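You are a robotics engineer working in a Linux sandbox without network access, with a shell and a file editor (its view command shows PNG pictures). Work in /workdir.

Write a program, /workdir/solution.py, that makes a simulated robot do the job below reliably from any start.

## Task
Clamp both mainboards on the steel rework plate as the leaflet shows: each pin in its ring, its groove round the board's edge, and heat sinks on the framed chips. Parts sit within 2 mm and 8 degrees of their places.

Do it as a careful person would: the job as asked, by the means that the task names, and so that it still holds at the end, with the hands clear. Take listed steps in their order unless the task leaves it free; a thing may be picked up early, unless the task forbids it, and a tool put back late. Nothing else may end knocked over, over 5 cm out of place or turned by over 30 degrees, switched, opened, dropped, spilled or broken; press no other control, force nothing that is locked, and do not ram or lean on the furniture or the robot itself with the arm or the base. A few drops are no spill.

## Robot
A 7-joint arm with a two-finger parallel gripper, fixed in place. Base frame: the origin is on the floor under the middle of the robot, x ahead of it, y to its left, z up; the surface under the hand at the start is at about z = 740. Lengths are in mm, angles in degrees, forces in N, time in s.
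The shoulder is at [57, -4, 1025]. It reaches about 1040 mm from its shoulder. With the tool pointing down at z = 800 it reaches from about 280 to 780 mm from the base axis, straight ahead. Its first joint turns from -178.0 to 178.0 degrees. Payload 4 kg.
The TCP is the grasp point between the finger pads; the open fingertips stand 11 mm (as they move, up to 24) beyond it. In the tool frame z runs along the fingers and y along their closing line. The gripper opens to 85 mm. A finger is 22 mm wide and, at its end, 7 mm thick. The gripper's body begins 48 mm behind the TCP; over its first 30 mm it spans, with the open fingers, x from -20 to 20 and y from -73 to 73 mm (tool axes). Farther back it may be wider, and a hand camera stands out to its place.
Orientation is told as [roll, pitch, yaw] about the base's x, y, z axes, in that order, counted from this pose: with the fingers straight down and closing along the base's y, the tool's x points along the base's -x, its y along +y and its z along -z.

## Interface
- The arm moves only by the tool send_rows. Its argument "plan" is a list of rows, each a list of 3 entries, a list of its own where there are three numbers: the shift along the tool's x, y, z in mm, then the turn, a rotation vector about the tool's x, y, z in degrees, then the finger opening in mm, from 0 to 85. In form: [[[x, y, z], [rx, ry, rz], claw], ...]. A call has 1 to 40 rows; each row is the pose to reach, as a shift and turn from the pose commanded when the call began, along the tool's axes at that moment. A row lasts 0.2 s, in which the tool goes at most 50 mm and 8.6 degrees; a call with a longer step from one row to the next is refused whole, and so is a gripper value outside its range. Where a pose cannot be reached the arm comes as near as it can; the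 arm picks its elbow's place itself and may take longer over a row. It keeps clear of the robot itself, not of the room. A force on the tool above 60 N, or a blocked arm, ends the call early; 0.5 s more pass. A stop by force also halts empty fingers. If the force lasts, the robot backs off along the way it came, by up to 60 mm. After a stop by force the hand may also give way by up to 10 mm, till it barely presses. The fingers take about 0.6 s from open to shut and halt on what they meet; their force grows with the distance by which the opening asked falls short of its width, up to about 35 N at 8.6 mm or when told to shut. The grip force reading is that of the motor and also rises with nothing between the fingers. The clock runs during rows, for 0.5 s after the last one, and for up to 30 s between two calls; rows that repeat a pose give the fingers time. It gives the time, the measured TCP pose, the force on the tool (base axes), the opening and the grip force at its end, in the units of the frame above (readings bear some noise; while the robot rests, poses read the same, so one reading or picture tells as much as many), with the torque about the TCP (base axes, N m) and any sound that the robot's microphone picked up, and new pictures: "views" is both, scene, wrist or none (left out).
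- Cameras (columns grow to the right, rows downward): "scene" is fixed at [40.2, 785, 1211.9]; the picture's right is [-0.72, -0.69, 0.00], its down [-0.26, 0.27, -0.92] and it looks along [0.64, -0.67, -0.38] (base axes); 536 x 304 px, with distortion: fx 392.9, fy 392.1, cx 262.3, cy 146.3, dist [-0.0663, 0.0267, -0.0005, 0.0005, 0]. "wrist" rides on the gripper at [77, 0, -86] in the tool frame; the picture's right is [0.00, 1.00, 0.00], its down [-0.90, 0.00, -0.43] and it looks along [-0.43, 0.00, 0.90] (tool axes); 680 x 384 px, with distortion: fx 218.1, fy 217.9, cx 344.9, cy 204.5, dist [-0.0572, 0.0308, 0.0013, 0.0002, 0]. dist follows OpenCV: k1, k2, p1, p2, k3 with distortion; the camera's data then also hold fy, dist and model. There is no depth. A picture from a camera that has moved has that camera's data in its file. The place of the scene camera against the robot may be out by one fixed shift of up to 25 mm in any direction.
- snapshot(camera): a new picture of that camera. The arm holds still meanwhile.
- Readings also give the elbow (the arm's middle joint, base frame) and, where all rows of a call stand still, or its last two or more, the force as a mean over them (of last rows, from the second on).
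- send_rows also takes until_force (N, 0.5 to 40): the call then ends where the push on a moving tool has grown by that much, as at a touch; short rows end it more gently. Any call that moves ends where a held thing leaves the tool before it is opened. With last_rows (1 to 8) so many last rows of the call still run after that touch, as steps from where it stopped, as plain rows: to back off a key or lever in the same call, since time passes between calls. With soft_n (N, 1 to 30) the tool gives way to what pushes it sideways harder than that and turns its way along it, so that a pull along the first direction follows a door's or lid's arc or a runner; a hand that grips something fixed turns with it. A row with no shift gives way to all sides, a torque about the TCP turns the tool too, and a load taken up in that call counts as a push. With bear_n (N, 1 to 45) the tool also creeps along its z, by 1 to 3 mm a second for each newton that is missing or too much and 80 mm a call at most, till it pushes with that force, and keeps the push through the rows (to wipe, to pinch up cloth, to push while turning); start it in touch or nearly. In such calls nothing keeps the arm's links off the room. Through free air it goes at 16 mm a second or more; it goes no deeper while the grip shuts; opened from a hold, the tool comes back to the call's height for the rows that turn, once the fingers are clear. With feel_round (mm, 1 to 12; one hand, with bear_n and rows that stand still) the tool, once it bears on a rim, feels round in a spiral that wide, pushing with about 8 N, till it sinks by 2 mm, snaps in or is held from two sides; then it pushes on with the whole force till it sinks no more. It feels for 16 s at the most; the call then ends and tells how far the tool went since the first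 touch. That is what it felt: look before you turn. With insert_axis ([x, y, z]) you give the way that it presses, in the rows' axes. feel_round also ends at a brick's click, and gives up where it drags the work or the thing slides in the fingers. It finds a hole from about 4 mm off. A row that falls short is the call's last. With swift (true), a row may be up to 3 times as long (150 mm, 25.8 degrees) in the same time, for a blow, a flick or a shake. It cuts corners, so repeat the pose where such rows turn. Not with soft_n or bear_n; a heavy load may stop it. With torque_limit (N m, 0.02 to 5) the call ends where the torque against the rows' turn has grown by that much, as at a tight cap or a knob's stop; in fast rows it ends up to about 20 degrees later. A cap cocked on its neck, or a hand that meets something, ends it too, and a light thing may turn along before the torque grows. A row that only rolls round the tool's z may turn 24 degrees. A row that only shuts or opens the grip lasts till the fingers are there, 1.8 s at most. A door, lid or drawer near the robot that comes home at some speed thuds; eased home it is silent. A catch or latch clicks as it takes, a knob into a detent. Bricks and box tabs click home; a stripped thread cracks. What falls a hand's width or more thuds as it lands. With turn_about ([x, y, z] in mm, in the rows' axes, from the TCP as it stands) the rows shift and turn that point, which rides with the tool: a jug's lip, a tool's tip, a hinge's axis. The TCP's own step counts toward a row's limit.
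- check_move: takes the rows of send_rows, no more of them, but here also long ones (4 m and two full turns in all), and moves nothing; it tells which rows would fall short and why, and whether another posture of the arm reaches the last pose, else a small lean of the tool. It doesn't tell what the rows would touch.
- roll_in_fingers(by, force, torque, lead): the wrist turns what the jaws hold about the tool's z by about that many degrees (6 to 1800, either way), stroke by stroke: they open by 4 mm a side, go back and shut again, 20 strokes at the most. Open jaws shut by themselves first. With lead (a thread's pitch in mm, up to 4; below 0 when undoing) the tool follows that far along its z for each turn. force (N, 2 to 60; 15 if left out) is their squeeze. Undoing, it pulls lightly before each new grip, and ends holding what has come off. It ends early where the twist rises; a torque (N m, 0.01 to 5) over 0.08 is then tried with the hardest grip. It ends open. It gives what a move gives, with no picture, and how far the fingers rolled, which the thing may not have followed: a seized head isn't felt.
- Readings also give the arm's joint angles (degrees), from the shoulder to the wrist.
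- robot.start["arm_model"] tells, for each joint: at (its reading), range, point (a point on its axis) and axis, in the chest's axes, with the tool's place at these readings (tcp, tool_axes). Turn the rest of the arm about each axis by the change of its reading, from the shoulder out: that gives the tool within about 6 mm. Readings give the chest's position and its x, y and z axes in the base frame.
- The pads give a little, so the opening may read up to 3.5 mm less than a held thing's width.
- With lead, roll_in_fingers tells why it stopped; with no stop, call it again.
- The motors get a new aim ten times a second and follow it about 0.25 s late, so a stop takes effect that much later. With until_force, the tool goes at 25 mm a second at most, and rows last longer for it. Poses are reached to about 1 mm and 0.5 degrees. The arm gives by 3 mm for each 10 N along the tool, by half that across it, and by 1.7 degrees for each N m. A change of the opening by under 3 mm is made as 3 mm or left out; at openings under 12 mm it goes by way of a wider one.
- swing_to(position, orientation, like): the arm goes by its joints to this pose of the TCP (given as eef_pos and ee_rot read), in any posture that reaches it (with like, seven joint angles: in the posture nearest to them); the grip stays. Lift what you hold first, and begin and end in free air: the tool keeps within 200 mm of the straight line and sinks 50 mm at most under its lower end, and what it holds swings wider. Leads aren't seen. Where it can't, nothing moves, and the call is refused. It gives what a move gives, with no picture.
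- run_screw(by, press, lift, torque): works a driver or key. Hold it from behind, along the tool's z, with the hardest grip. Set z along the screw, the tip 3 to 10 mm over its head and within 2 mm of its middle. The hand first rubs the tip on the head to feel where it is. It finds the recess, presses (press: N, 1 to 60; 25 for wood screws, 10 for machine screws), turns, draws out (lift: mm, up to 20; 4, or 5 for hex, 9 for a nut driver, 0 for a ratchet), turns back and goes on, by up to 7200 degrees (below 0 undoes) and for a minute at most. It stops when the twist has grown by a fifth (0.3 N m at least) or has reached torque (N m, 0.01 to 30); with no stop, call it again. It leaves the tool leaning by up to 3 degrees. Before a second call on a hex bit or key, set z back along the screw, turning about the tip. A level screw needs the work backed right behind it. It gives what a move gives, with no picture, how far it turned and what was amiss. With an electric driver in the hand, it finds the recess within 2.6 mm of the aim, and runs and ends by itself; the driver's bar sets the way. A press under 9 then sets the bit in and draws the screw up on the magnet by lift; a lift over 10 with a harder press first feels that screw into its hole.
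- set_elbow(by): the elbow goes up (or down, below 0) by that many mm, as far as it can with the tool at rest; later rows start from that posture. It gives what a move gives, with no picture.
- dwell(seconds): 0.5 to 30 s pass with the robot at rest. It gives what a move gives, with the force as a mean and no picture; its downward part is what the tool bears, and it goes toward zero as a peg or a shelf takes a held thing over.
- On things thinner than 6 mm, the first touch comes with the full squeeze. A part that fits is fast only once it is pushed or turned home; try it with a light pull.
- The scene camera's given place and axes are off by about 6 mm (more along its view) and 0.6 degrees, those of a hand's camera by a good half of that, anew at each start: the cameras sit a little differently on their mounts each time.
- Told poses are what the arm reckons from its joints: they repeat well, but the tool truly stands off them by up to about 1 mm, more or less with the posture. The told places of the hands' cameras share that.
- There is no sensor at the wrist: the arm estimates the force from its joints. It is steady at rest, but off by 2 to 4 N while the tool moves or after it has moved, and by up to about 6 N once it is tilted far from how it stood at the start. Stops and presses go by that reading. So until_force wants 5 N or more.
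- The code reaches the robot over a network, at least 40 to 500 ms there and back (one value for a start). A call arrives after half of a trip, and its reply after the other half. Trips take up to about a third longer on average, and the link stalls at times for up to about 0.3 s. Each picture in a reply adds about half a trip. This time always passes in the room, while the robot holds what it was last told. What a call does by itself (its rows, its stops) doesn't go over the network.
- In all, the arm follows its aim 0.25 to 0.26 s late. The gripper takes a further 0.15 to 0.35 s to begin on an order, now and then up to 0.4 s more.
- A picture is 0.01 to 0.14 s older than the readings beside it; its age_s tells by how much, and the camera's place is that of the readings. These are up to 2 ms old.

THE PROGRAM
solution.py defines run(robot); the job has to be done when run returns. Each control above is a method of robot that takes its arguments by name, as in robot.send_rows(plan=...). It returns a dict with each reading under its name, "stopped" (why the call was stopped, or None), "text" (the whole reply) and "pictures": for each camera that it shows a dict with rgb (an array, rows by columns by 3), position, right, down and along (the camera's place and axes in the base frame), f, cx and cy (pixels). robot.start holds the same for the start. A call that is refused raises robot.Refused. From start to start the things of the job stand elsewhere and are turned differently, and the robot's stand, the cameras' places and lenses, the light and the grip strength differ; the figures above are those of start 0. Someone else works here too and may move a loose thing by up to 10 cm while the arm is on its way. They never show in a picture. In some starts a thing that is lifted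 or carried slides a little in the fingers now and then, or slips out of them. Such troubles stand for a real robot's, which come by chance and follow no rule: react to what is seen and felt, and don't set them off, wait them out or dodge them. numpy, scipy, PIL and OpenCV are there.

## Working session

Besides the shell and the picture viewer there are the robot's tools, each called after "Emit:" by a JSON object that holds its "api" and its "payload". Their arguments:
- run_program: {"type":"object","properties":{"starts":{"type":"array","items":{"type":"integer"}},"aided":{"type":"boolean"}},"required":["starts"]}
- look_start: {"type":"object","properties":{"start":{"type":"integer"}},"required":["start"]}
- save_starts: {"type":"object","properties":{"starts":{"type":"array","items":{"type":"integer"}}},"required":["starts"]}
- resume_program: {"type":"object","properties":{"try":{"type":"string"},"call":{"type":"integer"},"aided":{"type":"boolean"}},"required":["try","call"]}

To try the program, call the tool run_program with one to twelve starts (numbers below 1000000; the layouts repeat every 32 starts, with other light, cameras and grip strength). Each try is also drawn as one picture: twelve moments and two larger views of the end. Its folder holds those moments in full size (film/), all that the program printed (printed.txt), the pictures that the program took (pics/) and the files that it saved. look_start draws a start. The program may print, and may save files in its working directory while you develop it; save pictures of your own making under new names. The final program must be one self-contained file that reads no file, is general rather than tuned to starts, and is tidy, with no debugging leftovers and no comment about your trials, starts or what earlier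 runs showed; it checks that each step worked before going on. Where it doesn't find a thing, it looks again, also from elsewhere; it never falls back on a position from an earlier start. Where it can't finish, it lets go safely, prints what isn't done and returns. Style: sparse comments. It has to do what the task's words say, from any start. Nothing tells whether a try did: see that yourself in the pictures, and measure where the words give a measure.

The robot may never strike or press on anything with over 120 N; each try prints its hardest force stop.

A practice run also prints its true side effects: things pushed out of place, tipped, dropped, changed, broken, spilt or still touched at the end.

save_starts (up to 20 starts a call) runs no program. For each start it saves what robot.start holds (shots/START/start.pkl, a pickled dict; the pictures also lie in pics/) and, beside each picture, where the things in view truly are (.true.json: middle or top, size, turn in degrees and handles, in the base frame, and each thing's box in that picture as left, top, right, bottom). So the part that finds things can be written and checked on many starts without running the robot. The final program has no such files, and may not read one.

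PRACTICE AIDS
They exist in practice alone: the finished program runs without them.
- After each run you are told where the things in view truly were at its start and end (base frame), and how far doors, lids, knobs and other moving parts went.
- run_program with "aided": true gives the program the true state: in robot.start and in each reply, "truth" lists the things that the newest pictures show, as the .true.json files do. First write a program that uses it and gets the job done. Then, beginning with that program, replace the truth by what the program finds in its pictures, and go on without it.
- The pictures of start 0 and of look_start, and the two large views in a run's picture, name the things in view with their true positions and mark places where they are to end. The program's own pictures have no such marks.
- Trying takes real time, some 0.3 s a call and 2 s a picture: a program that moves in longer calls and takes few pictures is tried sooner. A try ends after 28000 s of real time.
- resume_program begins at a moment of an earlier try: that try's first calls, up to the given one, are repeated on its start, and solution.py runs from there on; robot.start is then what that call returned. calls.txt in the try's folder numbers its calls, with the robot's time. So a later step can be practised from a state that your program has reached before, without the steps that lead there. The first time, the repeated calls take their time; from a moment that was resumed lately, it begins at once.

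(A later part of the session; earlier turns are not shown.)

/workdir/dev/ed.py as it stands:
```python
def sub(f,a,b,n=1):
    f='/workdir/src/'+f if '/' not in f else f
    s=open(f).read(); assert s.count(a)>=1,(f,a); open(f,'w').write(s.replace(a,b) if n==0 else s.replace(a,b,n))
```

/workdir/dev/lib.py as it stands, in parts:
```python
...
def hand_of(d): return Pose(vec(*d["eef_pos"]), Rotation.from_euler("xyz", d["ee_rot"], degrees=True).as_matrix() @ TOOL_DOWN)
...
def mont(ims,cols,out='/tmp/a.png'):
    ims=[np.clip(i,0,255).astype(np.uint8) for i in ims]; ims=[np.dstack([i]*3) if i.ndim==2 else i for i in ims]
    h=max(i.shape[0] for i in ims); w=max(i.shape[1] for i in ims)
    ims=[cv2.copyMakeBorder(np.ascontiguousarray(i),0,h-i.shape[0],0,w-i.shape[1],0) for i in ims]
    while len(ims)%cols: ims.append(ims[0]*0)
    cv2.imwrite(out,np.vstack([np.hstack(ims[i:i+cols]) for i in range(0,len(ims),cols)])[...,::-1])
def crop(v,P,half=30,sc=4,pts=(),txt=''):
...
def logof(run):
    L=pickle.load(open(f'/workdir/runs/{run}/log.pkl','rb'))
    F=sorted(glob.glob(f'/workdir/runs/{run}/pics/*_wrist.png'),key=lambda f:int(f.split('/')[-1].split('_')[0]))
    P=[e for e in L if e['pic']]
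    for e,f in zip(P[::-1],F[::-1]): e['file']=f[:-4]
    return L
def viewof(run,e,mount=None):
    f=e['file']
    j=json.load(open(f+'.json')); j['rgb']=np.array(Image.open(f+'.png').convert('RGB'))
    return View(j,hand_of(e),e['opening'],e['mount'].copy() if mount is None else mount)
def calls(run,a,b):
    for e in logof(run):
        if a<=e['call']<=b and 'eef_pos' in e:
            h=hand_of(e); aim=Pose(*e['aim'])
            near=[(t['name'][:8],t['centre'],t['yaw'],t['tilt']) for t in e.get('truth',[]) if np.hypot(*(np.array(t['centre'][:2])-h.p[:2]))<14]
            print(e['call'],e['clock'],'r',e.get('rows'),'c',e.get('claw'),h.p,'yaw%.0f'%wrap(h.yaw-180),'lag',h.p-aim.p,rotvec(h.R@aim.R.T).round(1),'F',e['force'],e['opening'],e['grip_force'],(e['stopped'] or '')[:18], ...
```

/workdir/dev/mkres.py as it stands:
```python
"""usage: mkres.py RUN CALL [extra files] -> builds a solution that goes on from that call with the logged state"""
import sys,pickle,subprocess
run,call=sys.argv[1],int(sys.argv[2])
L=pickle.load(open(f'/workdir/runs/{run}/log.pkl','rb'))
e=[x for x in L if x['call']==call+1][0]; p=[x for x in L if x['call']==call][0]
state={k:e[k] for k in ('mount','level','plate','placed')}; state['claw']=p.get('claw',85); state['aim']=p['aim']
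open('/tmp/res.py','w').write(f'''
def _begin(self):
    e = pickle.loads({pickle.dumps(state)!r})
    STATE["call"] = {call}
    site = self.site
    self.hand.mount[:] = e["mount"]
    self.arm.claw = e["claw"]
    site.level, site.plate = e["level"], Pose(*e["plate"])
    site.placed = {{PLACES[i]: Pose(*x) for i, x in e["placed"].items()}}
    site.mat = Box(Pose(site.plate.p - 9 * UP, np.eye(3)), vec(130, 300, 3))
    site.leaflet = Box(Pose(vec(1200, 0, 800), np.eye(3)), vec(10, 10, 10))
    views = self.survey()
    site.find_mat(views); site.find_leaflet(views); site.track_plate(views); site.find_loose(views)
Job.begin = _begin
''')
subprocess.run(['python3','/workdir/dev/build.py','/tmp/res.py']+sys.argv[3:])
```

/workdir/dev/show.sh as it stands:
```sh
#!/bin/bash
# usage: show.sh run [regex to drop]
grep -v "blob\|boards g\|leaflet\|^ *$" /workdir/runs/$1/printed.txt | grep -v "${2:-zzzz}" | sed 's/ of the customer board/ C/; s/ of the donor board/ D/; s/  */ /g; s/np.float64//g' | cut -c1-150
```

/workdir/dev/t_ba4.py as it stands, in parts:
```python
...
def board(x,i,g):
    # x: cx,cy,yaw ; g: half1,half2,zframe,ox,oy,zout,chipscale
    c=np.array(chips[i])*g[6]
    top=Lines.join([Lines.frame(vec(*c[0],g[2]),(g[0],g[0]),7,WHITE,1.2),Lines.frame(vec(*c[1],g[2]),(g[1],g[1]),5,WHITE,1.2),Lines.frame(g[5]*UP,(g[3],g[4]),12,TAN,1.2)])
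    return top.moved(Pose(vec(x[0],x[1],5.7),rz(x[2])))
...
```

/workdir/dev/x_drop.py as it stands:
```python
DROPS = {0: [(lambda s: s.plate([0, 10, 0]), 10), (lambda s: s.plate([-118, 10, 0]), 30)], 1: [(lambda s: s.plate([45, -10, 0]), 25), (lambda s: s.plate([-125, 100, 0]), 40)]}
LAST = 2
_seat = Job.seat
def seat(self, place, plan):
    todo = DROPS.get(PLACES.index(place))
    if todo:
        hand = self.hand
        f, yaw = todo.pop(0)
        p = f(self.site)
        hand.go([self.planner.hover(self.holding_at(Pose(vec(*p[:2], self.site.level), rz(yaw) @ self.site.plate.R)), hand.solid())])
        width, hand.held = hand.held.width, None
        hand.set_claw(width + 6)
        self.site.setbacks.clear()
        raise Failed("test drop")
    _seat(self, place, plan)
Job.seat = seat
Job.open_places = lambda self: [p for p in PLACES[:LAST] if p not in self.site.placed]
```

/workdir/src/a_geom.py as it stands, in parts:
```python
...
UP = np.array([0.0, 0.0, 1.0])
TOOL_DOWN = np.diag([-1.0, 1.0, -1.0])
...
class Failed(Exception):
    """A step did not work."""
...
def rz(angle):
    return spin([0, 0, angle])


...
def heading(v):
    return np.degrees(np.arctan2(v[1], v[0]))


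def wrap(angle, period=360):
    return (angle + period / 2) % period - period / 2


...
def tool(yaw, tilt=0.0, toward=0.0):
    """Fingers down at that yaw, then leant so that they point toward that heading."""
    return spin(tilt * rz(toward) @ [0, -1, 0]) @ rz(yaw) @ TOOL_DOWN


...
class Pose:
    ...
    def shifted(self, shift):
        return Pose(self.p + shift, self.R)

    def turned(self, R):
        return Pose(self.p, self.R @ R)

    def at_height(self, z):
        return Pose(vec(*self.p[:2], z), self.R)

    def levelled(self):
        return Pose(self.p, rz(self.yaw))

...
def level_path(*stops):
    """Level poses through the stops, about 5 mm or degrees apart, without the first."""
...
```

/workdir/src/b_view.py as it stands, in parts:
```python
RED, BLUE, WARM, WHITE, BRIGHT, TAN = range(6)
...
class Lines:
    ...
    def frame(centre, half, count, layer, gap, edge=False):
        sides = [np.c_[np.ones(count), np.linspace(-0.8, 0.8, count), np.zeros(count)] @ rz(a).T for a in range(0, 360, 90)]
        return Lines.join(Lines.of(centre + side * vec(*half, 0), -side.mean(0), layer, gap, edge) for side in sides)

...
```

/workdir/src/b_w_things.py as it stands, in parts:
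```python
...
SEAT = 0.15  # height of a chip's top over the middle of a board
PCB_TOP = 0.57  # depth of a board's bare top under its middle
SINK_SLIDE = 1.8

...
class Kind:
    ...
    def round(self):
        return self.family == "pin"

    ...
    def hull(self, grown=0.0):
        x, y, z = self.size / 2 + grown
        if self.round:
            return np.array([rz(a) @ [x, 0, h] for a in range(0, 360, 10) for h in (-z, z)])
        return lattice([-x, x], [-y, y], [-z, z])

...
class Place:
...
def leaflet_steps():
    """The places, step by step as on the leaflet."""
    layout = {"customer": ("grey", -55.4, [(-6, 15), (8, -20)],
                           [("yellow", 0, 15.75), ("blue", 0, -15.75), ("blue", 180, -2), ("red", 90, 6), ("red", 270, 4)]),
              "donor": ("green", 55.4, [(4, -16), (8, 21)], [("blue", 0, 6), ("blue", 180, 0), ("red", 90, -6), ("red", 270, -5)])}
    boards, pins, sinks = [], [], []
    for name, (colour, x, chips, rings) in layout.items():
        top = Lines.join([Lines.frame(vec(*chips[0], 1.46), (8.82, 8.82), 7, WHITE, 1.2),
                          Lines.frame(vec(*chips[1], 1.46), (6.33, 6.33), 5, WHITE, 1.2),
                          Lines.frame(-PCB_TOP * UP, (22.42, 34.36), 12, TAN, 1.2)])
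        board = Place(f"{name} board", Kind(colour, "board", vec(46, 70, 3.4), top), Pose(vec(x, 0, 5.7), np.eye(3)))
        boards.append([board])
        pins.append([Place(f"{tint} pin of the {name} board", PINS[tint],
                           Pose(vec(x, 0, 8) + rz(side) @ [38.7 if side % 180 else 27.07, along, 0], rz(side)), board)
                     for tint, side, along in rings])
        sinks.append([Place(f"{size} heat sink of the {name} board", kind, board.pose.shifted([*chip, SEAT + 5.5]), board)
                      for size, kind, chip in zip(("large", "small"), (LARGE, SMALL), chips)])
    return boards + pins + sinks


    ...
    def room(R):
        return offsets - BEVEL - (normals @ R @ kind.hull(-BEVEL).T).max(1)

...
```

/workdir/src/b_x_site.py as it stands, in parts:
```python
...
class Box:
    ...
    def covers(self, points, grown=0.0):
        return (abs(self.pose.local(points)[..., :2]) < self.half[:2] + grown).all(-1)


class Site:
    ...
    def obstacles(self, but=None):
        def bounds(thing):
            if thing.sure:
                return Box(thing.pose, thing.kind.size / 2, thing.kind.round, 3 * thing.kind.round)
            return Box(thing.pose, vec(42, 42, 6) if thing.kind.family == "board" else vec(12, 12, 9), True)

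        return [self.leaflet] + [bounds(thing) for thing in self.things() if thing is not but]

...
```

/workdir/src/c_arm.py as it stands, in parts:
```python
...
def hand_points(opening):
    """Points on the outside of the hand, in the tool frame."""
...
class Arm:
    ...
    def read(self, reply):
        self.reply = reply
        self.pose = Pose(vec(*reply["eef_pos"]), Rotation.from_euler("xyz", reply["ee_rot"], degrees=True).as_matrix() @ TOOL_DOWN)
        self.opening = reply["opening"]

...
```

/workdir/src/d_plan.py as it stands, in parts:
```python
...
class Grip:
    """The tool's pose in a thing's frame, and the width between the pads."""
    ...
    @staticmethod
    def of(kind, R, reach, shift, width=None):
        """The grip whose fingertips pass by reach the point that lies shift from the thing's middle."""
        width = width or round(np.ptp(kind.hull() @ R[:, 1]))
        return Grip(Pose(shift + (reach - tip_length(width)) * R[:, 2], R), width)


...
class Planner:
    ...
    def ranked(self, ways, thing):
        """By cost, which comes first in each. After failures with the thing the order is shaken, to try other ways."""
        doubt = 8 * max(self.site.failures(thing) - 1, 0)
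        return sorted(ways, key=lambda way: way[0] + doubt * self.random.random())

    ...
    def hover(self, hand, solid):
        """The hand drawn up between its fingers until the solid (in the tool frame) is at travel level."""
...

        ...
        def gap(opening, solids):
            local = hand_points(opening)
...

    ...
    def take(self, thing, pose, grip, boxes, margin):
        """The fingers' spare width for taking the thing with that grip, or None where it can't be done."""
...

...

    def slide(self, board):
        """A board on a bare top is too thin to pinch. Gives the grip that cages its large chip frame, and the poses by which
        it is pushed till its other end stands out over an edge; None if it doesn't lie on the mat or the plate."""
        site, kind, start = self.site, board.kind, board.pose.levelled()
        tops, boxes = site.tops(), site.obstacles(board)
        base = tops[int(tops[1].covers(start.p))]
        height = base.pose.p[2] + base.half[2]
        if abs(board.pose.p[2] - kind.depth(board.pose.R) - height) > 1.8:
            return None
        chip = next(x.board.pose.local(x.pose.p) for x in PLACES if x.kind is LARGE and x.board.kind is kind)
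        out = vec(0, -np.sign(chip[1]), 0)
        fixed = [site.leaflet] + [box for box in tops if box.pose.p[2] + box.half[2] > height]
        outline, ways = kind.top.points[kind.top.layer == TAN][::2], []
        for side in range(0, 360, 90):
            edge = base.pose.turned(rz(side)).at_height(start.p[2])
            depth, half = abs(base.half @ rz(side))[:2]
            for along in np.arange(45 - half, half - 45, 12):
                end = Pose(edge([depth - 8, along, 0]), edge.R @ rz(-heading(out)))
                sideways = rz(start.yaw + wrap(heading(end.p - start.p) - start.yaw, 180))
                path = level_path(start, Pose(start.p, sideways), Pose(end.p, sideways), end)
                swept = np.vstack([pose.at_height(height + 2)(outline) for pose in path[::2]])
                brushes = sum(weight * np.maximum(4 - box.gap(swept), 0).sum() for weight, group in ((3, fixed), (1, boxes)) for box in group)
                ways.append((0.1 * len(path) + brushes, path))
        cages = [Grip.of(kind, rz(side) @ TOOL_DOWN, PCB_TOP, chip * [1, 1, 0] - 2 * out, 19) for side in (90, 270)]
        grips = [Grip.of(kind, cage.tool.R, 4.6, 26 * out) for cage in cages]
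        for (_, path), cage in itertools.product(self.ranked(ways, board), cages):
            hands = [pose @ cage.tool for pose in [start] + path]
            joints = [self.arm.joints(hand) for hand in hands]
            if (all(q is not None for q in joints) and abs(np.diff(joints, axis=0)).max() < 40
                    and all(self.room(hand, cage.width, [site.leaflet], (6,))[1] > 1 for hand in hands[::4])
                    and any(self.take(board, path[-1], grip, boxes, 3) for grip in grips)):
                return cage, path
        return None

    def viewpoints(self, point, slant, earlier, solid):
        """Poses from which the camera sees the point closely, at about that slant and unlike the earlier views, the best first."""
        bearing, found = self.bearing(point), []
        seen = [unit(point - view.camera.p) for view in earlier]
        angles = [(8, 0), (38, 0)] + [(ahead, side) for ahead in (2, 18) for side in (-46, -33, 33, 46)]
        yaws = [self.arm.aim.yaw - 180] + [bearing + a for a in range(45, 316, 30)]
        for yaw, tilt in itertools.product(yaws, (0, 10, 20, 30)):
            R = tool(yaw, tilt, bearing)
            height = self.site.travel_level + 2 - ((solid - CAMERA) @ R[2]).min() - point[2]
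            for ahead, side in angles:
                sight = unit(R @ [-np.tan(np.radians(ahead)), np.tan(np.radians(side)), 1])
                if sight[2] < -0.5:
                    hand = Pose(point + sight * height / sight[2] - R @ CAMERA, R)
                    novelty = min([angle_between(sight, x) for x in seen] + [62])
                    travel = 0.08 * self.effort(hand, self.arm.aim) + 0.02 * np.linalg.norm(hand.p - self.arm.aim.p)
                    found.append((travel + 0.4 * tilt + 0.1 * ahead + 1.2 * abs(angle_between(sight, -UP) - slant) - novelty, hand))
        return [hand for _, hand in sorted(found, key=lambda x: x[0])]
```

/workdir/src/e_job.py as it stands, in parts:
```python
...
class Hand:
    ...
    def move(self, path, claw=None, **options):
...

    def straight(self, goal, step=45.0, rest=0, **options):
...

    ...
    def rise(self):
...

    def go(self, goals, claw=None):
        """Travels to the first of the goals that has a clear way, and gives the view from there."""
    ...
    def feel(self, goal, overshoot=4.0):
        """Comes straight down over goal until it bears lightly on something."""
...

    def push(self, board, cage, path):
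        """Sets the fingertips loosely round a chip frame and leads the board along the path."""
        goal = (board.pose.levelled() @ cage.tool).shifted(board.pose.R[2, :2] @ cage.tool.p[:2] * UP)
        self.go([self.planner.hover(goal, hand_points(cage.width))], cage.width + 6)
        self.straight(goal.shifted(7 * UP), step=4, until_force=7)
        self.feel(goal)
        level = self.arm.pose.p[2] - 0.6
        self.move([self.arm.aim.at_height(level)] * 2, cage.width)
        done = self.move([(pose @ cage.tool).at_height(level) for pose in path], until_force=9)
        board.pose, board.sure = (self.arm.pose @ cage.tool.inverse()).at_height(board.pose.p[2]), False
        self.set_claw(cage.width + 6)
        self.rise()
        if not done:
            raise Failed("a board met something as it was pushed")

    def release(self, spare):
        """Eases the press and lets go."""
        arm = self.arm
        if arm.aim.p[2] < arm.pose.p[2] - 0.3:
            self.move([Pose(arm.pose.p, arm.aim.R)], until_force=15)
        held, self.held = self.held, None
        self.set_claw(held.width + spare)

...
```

```bash
cd /workdir && python3 - <<'E'
exec(open('dev/lib.py').read())
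for a,b in ((48,52),(92,95),(153,156),(171,174),(207,210)): calls('030_start28',a,b); print()
L={e['call']:e for e in logof('030_start28')}
v=viewof('030_start28',L[48]); h=hand_of(L[48])
mont([crop(v,h([0,0,22]),45,8)],1)
E
```

```text
48 144.2 r 3 c 25.0 [568.  359.3 771.2] yaw-158 lag [0.36 0.48 2.1 ] [0.1 0.  0.2] F [-0.1, -2.1, 5.0] 24.7 0.0  []
49 146.0 r 2 c 19.0 [568.  359.6 771.5] yaw-158 lag [0.36 0.78 0.9 ] [ 0.2 -0.1  0.2] F [0.5, -1.2, 3.9] 19.5 0.2  
50 154.8 r 40 c 19.0 [453.2 377.5 770.3] yaw-121 lag [-0.43 -0.19 -0.3 ] [-0.   0.1  0.1] F [-0.5, -0.2, 1.7] 19.2 0.1  
51 158.0 r 12 c 19.0 [466.6 365.9 770.3] yaw-179 lag [-0.24 -0.31 -0.3 ] [0.1 0.2 0.1] F [0.0, -1.4, 0.2] 19.2 0.2  
52 159.6 r 2 c 25.0 [466.5 366.3 770.1] yaw-179 lag [-0.34  0.09 -0.5 ] [-0.2 -0.   0.1] F [-0.1, -1.8, 0.1] 25.5 0.2  

92 280.2 r 3 c 25.0 [557.6 366.5 770.9] yaw-121 lag [ 0.39 -0.1   2.1 ] [0.1 0.  0. ] F [-0.7, -2.2, 4.0] 25.5 0.1  []
93 282.0 r 2 c 19.0 [557.5 366.4 771.2] yaw-121 lag [ 0.29 -0.2   0.9 ] [ 0.2 -0.1 -0.1] F [1.0, -0.7, 3.1] 19.2 0.2  
94 285.0 r 40 c 19.0 [538.3 366.7 773.5] yaw-89 lag [76.7   4.85  3.2 ] [-0.2 -0.4 60.4] F [-0.1, -0.7, 0.3] 19.2 0.0 stopped in row 11: 
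95 286.6 r 2 c 25.0 [538.5 366.5 773.4] yaw-89 lag [ 0.2 -0.2 -0.1] [0. 0. 0.] F [0.3, -1.2, -0.6] 25.2 0.1  

153 465.1 r 3 c 25.0 [521.7 367.4 771. ] yaw-87 lag [0.55 0.62 2.1 ] [0.  0.  0.1] F [-1.0, -2.1, 4.0] 25.2 0.5  []
154 466.9 r 2 c 19.0 [521.8 367.6 771.3] yaw-87 lag [0.65 0.82 0.9 ] [-0.1 -0.1  0.1] F [0.2, -0.8, 2.5] 19.5 0.2  
155 469.2 r 36 c 19.0 [517.5 367.8 772.5] yaw-97 lag [50.66  1.59  2.1 ] [-0.1 -0.1 82.4] F [0.2, -1.0, 1.2] 18.5 0.0 stopped in row 7:  
156 470.6 r 2 c 25.0 [517.8 368.2 773.4] yaw-97 lag [0.3 0.4 0.9] [ 0.1 -0.1 -0. ] F [0.2, -0.8, 1.1] 24.4 0.1  

171 515.2 r 3 c 25.0 [517.9 368.4 771.2] yaw-97 lag [0.07 0.74 2.1 ] [ 0.1 -0.  -0.2] F [-0.7, -0.8, 3.1] 25.2 0.0  []
172 517.3 r 2 c 19.0 [517.5 368.1 771.5] yaw-97 lag [-0.33  0.44  0.9 ] [0.  0.2 0.2] F [0.0, 0.1, 3.0] 19.2 0.6  
173 520.2 r 33 c 19.0 [481.8 371.9 772.7] yaw-98 lag [14.96  5.69  2.1 ] [-0.4 -0.4 81.7] F [-0.1, -1.1, -1.0] 19.2 0.1 stopped in row 11: 
174 521.6 r 2 c 25.0 [482.4 371.8 772.8] yaw-98 lag [ 0.6 -0.1  0.1] [0. 0. 0.] F [0.1, -1.7, -1.3] 25.5 0.1  

207 618.0 r 3 c 25.0 [459.7 376.1 771.2] yaw-92 lag [0.07 0.42 2.1 ] [0. 0. 0.] F [-0.8, -2.5, 3.4] 25.2 0.1  []
208 619.8 r 2 c 19.0 [461.  376.6 773.4] yaw-92 lag [1.37 0.92 2.8 ] [0.3 0.1 0. ] F [-0.8, -1.3, 3.2] 18.7 0.0  
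209 623.6 r 22 c 19.0 [457.1 376.8 773.8] yaw-136 lag [-9.74 10.59  3.2 ] [ 0.1 -0.1 43.6] F [-0.8, -1.2, -0.4] 18.7 0.0 stopped in row 15: 
210 625.0 r 2 c 25.0 [457.1 377.1 773.7] yaw-136 lag [ 0.   0.3 -0.1] [0. 0. 0.] F [-0.6, -0.6, -1.2] 24.7 0.1  
```

View /tmp/a.png

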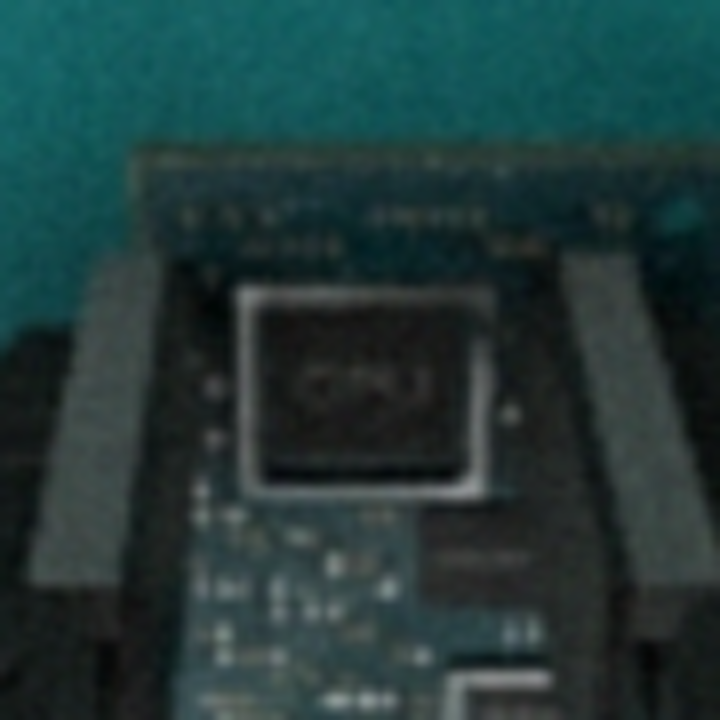

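```bash
cd /workdir && python3 - <<'E'
s=open('src/d_plan.py').read()
a=s.index('    def slide(self'); b=s.index('    def viewpoints(')
s=s[:a]+'''    def slide(self, board):
        """A board on a bare top is too thin to pinch. Gives a loose grip round it, and the poses by which it is pushed
        till one end stands out over an edge; None if it doesn't lie on the mat or the plate."""
        site, kind = self.site, board.kind
        tops, boxes = site.tops(), site.obstacles(board)
        base = tops[int(tops[1].covers(board.pose.p))]
        height = base.pose.p[2] + base.half[2]
        if abs(board.pose.p[2] - kind.depth(board.pose.R) - height) > 1.8:
            return None
        start, ways = board.pose.levelled().at_height(height + 1.7), []
        fixed = [site.leaflet] + [box for box in tops if box.pose.p[2] + box.half[2] > height]
        for side, facing_out in itertools.product((0, 90), range(0, 360, 90)):
            cage = Grip.of(kind, rz(side) @ TOOL_DOWN, 1.7, 0, spare=3)
            outline = np.vstack([kind.top.points[kind.top.layer == TAN][::2], cage.tool(hand_points(cage.width))[:15]])
            outline = np.vstack([outline, outline[-15:] * [-1, -1, 1]])
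            if min(box.gap(start(outline[-30:])).min() for box in fixed + boxes) < 0.5:
                continue
            edge = base.pose.turned(rz(facing_out)).at_height(start.p[2])
            depth, half = abs(base.half @ rz(facing_out))[:2]
            for along in np.arange(45 - half, half - 45, 12):
                end = edge([depth - 7, along, 0])
                ahead = start.yaw + wrap(heading(end - start.p) + 90 + side - start.yaw, 180)
                square = wrap(edge.yaw + 90 - ahead, 180)
                path = level_path(start, Pose(start.p, rz(ahead)), Pose(end, rz(ahead)), Pose(end, rz(ahead + square)))
                swept = np.vstack([pose.at_height(height + 3)(outline) for pose in path[::2]])
                brushes = sum(weight * np.maximum(4 - box.gap(swept), 0).sum() for weight, group in ((3, fixed), (1, boxes)) for box in group)
                ways.append((0.1 * (len(path) + abs(square)) + brushes, cage, path, edge.R[:, 0] @ path[-1].R))
        for (_, cage, path, out), flip in itertools.product(self.ranked(ways, board), (0, 180)):
            cage = Grip(cage.tool.turned(rz(flip)), cage.width)
            hands = [pose @ cage.tool for pose in [start] + path]
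            joints = [self.arm.joints(hand) for hand in hands]
            grips = (Grip.of(kind, rz(side) @ TOOL_DOWN, 4.6, 26 * out) for side in (90, 270))
            if (all(q is not None for q in joints) and abs(np.diff(joints, axis=0)).max() < 40
                    and all(self.room(hand, cage.width, [site.leaflet], (0,))[1] > 1 for hand in hands[::4])
                    and any(self.take(board, path[-1], grip, boxes, 3) for grip in grips)):
                return cage, [start] + path
        return None

'''+s[b:]
open('src/d_plan.py','w').write(s)
s=open('src/e_job.py').read()
a=s.index('    def push(self'); b=s.index('    def release(')
s=s[:a]+'''    def push(self, board, cage, path):
        """Rests the fingertips on both sides of a board and leads it along the path."""
        first, *hands = (pose @ cage.tool for pose in path)
        self.go([self.planner.hover(first, hand_points(cage.width))], cage.width)
        self.straight(first.shifted(7 * UP), step=4, until_force=7)
        self.feel(first)
        level = self.arm.pose.p[2] - 0.6
        done = self.move([hand.at_height(level) for hand in hands], until_force=12)
        board.pose, board.sure = path[-1], False
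        self.rise()
        if not done:
            raise Failed("a board met something as it was pushed")

'''+s[b:]
open('src/e_job.py','w').write(s)
exec(open('dev/ed.py').read())
sub('d_plan.py','''    def of(kind, R, reach, shift, width=None):''','''    def of(kind, R, reach, shift, spare=0):''')
sub('d_plan.py','''        width = width or round(np.ptp(kind.hull() @ R[:, 1]))''','''        width = round(np.ptp(kind.hull() @ R[:, 1])) + spare''')
sub('b_w_things.py','''PCB_TOP = 0.57  # depth of a board's bare top under its middle
''','')
sub('b_w_things.py','Lines.frame(-PCB_TOP * UP','Lines.frame(-0.57 * UP')
E
python3 dev/mkres.py 026_start28 34 dev/x_drop.py
```

```text
1773 lines
```

Emit:
{"api": "resume_program", "payload": {"try": "026_start28", "call": 34, "aided": true}}

```text
start 28: the program ran to its end; ended at 1050 s after 298 calls; force stops 0; side effects: none; picture: runs/031_start28/film.png
truly, at the start (base frame, mm): customer mainboard middle [667.0, 273.0, 756.0], turned -90.0 degrees; donor mainboard middle [666.0, 368.0, 756.0], turned -90.0 degrees; steel rework plate middle [579.0, 102.0, 753.0], turned -90.0 degrees; red clamp pin middle [630.0, -82.0, 754.0], turned -126.0 degrees; red clamp pin middle [677.0, 105.0, 754.0], turned 178.0 degrees; blue clamp pin middle [468.0, -208.0, 754.0], turned 132.0 degrees; blue clamp pin middle [692.0, -205.0, 754.0], turned -69.0 degrees; yellow clamp pin middle [630.0, -141.0, 754.0], turned 17.0 degrees; red clamp pin middle [519.0, -89.0, 754.0], turned -44.0 degrees; red clamp pin middle [674.0, 34.0, 754.0], turned -26.0 degrees; blue clamp pin middle [702.0, -25.0, 754.0], turned 160.0 degrees; blue clamp pin middle [488.0, -135.0, 754.0], turned -107.0 degrees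; large heat sink middle [696.0, 198.0, 751.0], turned -33.0 degrees; small heat sink middle [354.0, 132.0, 745.0], turned 169.0 degrees; large heat sink middle [636.0, 447.0, 750.0], turned -118.0 degrees; small heat sink middle [526.0, 397.0, 751.0], turned 22.0 degrees
truly, at the end (base frame, mm): customer mainboard middle [578.0, 158.0, 758.0], turned -89.0 degrees; donor mainboard middle [677.0, 229.0, 753.0], turned -49.0 degrees; steel rework plate middle [579.0, 102.0, 753.0], turned -90.0 degrees; red clamp pin middle [630.0, -82.0, 754.0], turned -126.0 degrees; red clamp pin middle [677.0, 105.0, 754.0], turned 178.0 degrees; blue clamp pin middle [468.0, -207.0, 754.0], turned 132.0 degrees; blue clamp pin middle [692.0, -205.0, 754.0], turned -69.0 degrees; yellow clamp pin middle [630.0, -141.0, 754.0], turned 17.0 degrees; red clamp pin middle [519.0, -89.0, 754.0], turned -44.0 degrees; red clamp pin middle [674.0, 34.0, 754.0], turned -26.0 degrees; blue clamp pin middle [702.0, -24.0, 754.0], turned 160.0 degrees; blue clamp pin middle [488.0, -135.0, 754.0], turned -107.0 degrees; large heat sink middle [696.0, 198.0, 751.0], turned -33.0 degrees; small heat sink middle [354.0, 132.0, 745.0], turned 169.0 degrees; large heat sink middle [637.0, 449.0, 749.0], turned -111.0 degrees; small heat sink middle [526.0, 397.0, 751.0], turned 22.0 degrees
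```

```bash
cd /workdir && dev/show.sh 031_start28 "plate moved\|True\|gauge\|held share\|upright\|recognise\|==" | head -70
```

```text
[41 122] board grey [(0.27), (0.69), (0.3)] [554.2 346.64 747.89] yaw -68.0 tilt 0.3 share 0.66
[44 133] slide [ 0. 0. 13.58] [448.96 348.12 747.67] -89.48383575677875 29
[48 146] feel 0.25 0.15 [-0.7, -2.4, 4.8]
[53 162] board grey [(0.16), (0.23), (0.18)] [459.01 352.11 747.64] yaw -35.5 tilt 0.7 share 0.23
Looking again: no grey board is where one was seen.
[60 188] board grey [(0.24), (0.6), (0.31)] [469.39 345. 747.74] yaw -35.2 tilt 0.2 share 0.78
[63 199] slide [ 0. 0. 13.58] [448.96 348.12 747.67] -89.48383575677875 21
[67 214] feel -0.05 -0.15 [0.6, -2.4, 2.4]
[72 228] board grey [(0.27), (0.42), (0.21)] [460.06 340.08 747.65] yaw -70.9 tilt 0.2 share 0.71
[72 228] slide [ 0. 0. 13.58] [449.07 336.12 747.67] -89.48383575677875 9
[76 245] feel -0.35 -0.45 [-0.3, -2.8, 3.3]
[81 257] board grey [(0.26), (0.46), (0.24)] [459.05 339.51 747.74] yaw -70.8 tilt 0.2 share 0.69
[81 257] slide [ 0. 0. 13.58] [449.07 336.12 747.67] -89.48383575677875 9
Looking again: nothing was felt where a surface should be.
[92 296] board grey [(0.29), (0.54), (0.3)] [458.93 339.67 747.45] yaw -70.9 tilt 0.6 share 0.65
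[92 296] slide [ 0. 0. 19.39] [448.53 396.12 747.67] -89.48383575677873 17
[96 313] feel 0.05 -0.05 [-0.4, -2.8, 4.7]
[101 327] board grey [(0.18), (0.21), (0.18)] [448.29 402.2 743.29] yaw -177.5 tilt 1.2 share 0.14
Looking again: no grey board is where one was seen.
[108 350] board grey [(0.25), (0.6), (0.28)] [455.75 358.41 747.66] yaw -69.0 tilt 0.3 share 0.71
[108 350] slide [ 0. 0. 19.39] [448.53 396.12 747.67] -89.48383575677873 15
[112 367] feel 0.15 0.05 [-0.8, -2.8, 4.0]
[117 380] board grey [(0.2), (0.29), (0.25)] [449.52 394.27 747.3 ] yaw -156.8 tilt 0.3 share 0.31
Looking again: no grey board is where one was seen.
[124 404] board grey [(0.26), (0.54), (0.3)] [450.06 371.43 747.73] yaw -66.9 tilt 0.4 share 0.68
[127 415] slide [ 0. 0. 19.39] [448.53 396.12 747.67] -89.48383575677875 11
[131 428] feel 0.25 0.05 [-1.1, -2.4, 5.0]
[136 441] board grey [(0.21), (0.29), (0.27)] [451.58 401.62 746.88] yaw -169.6 tilt 1.1 share 0.29
Looking again: no grey board is where one was seen.
[143 465] board grey [(0.29), (0.44), (0.27)] [446.98 379.21 747.58] yaw -79.2 tilt 0.9 share 0.62
[143 465] plan [ -0. -26. 16.99] yaw 11 12 8
[146 477] gripped 46.0 18.2 [ 0.34 0.1 -0.44]
Looking again: test drop.
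[156 502] board grey [(0.66), (0.38)] [587.69 103.84 753.28] yaw -78.8 tilt 0.1 share 0.93
[156 502] slide [ 0. 0. 13.58] [517. 98.21 753.67] -89.5793051204144 19
[160 518] feel 0.15 0.05 [0.1, -1.8, 2.8]
[165 531] board grey [(0.56), (0.37)] [527.51 99.57 752.96] yaw -84.5 tilt 0.2 share 0.74
[165 531] slide [ 0. 0. 13.58] [517. 98.21 753.67] -89.5793051204144 7
[169 546] feel 0.05 -0.35 [0.7, 0.7, 5.6]
[174 556] board grey [(0.58), (0.38)] [517.62 96.05 753.42] yaw -86.0 tilt 0.4 share 0.83
[174 556] plan [ -0. -26. 16.99] yaw 4 12 8
[177 568] gripped 46.0 17.2 [-0.25 -0.49 0.36]
Looking again: test drop.
[187 591] board grey [(0.46), (0.39)] [586.28 221.37 752.63] yaw -59.3 tilt 7.7 share 0.94
[187 591] plan [ -0. -27.25 17.84] yaw 31 8 8
[190 602] gripped 46.0 17.4 [-0.43 -0.14 -0.08]
[195 614] feel 0.22 0.12 [-1.8, -2.8, 3.7]
[200 622] audit customer board [-0.27 0.14 0.03] [ 0.28 -0.15 0.2 ] share 0.91
[203 628] board green [(0.63), (0.37), (0.32)] [665.82 368.62 755.29] yaw -89.7 tilt 0.4 share 0.73
[203 628] plan [-0. -0. 16.99] yaw 0 12 8
[206 640] gripped 46.0 17.8 [-0.33 0.22 -0.24]
[208 643] STOP stopped in row 4: the held thing left the tool; the commanded pose is now the measured one
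Looking again: a part slipped out of the fingers.
[215 662] board green [(0.43), (0.34), (0.26)] [648.3 308.74 752.02] yaw -83.6 tilt 10.8 share 0.80
[215 662] plan [ 0.87 0. 12.47] yaw 96 12 8
[218 676] gripped 69.9 18.0 [-0.01 -0.12 -0.16]
Looking again: test drop.
[228 704] board green [(0.28), (0.36), (0.27)] [676.51 229.02 752.66] yaw -49.2 tilt 11.4 share 0.78
Looking again: no red pin is where one was seen.
[239 740] board green [(0.32), (0.34), (0.3)] [676.48 228.92 752.67] yaw -49.2 tilt 11.7 share 0.74
Looking again: no copper sink is where one was seen.
[250 776] board green [(0.3), (0.34), (0.26)] [676.45 229.08 752.46] yaw -49.2 tilt 11.3 share 0.86
Looking again: no red pin is where one was seen.
[261 812] board green [(0.29), (0.36), (0.3)] [676.58 229.04 752.39] yaw -49.2 tilt 11.4 share 0.88
Looking again: no red pin is where one was seen.
[272 848] board green [(0.28), (0.36), (0.28)] [676.56 229.05 752.56] yaw -49.2 tilt 11.6 share 0.89
Looking again: no copper sink is where one was seen.
[283 884] board green [(0.29), (0.36), (0.28)] [676.49 229.06 752.7 ] yaw -49.2 tilt 11.6 share 0.84
Looking again: no red pin is where one was seen.
[294 920] board green [(0.29), (0.37), (0.27)] [676.49 229.03 752.7 ] yaw -49.2 tilt 11.5 share 0.89
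```

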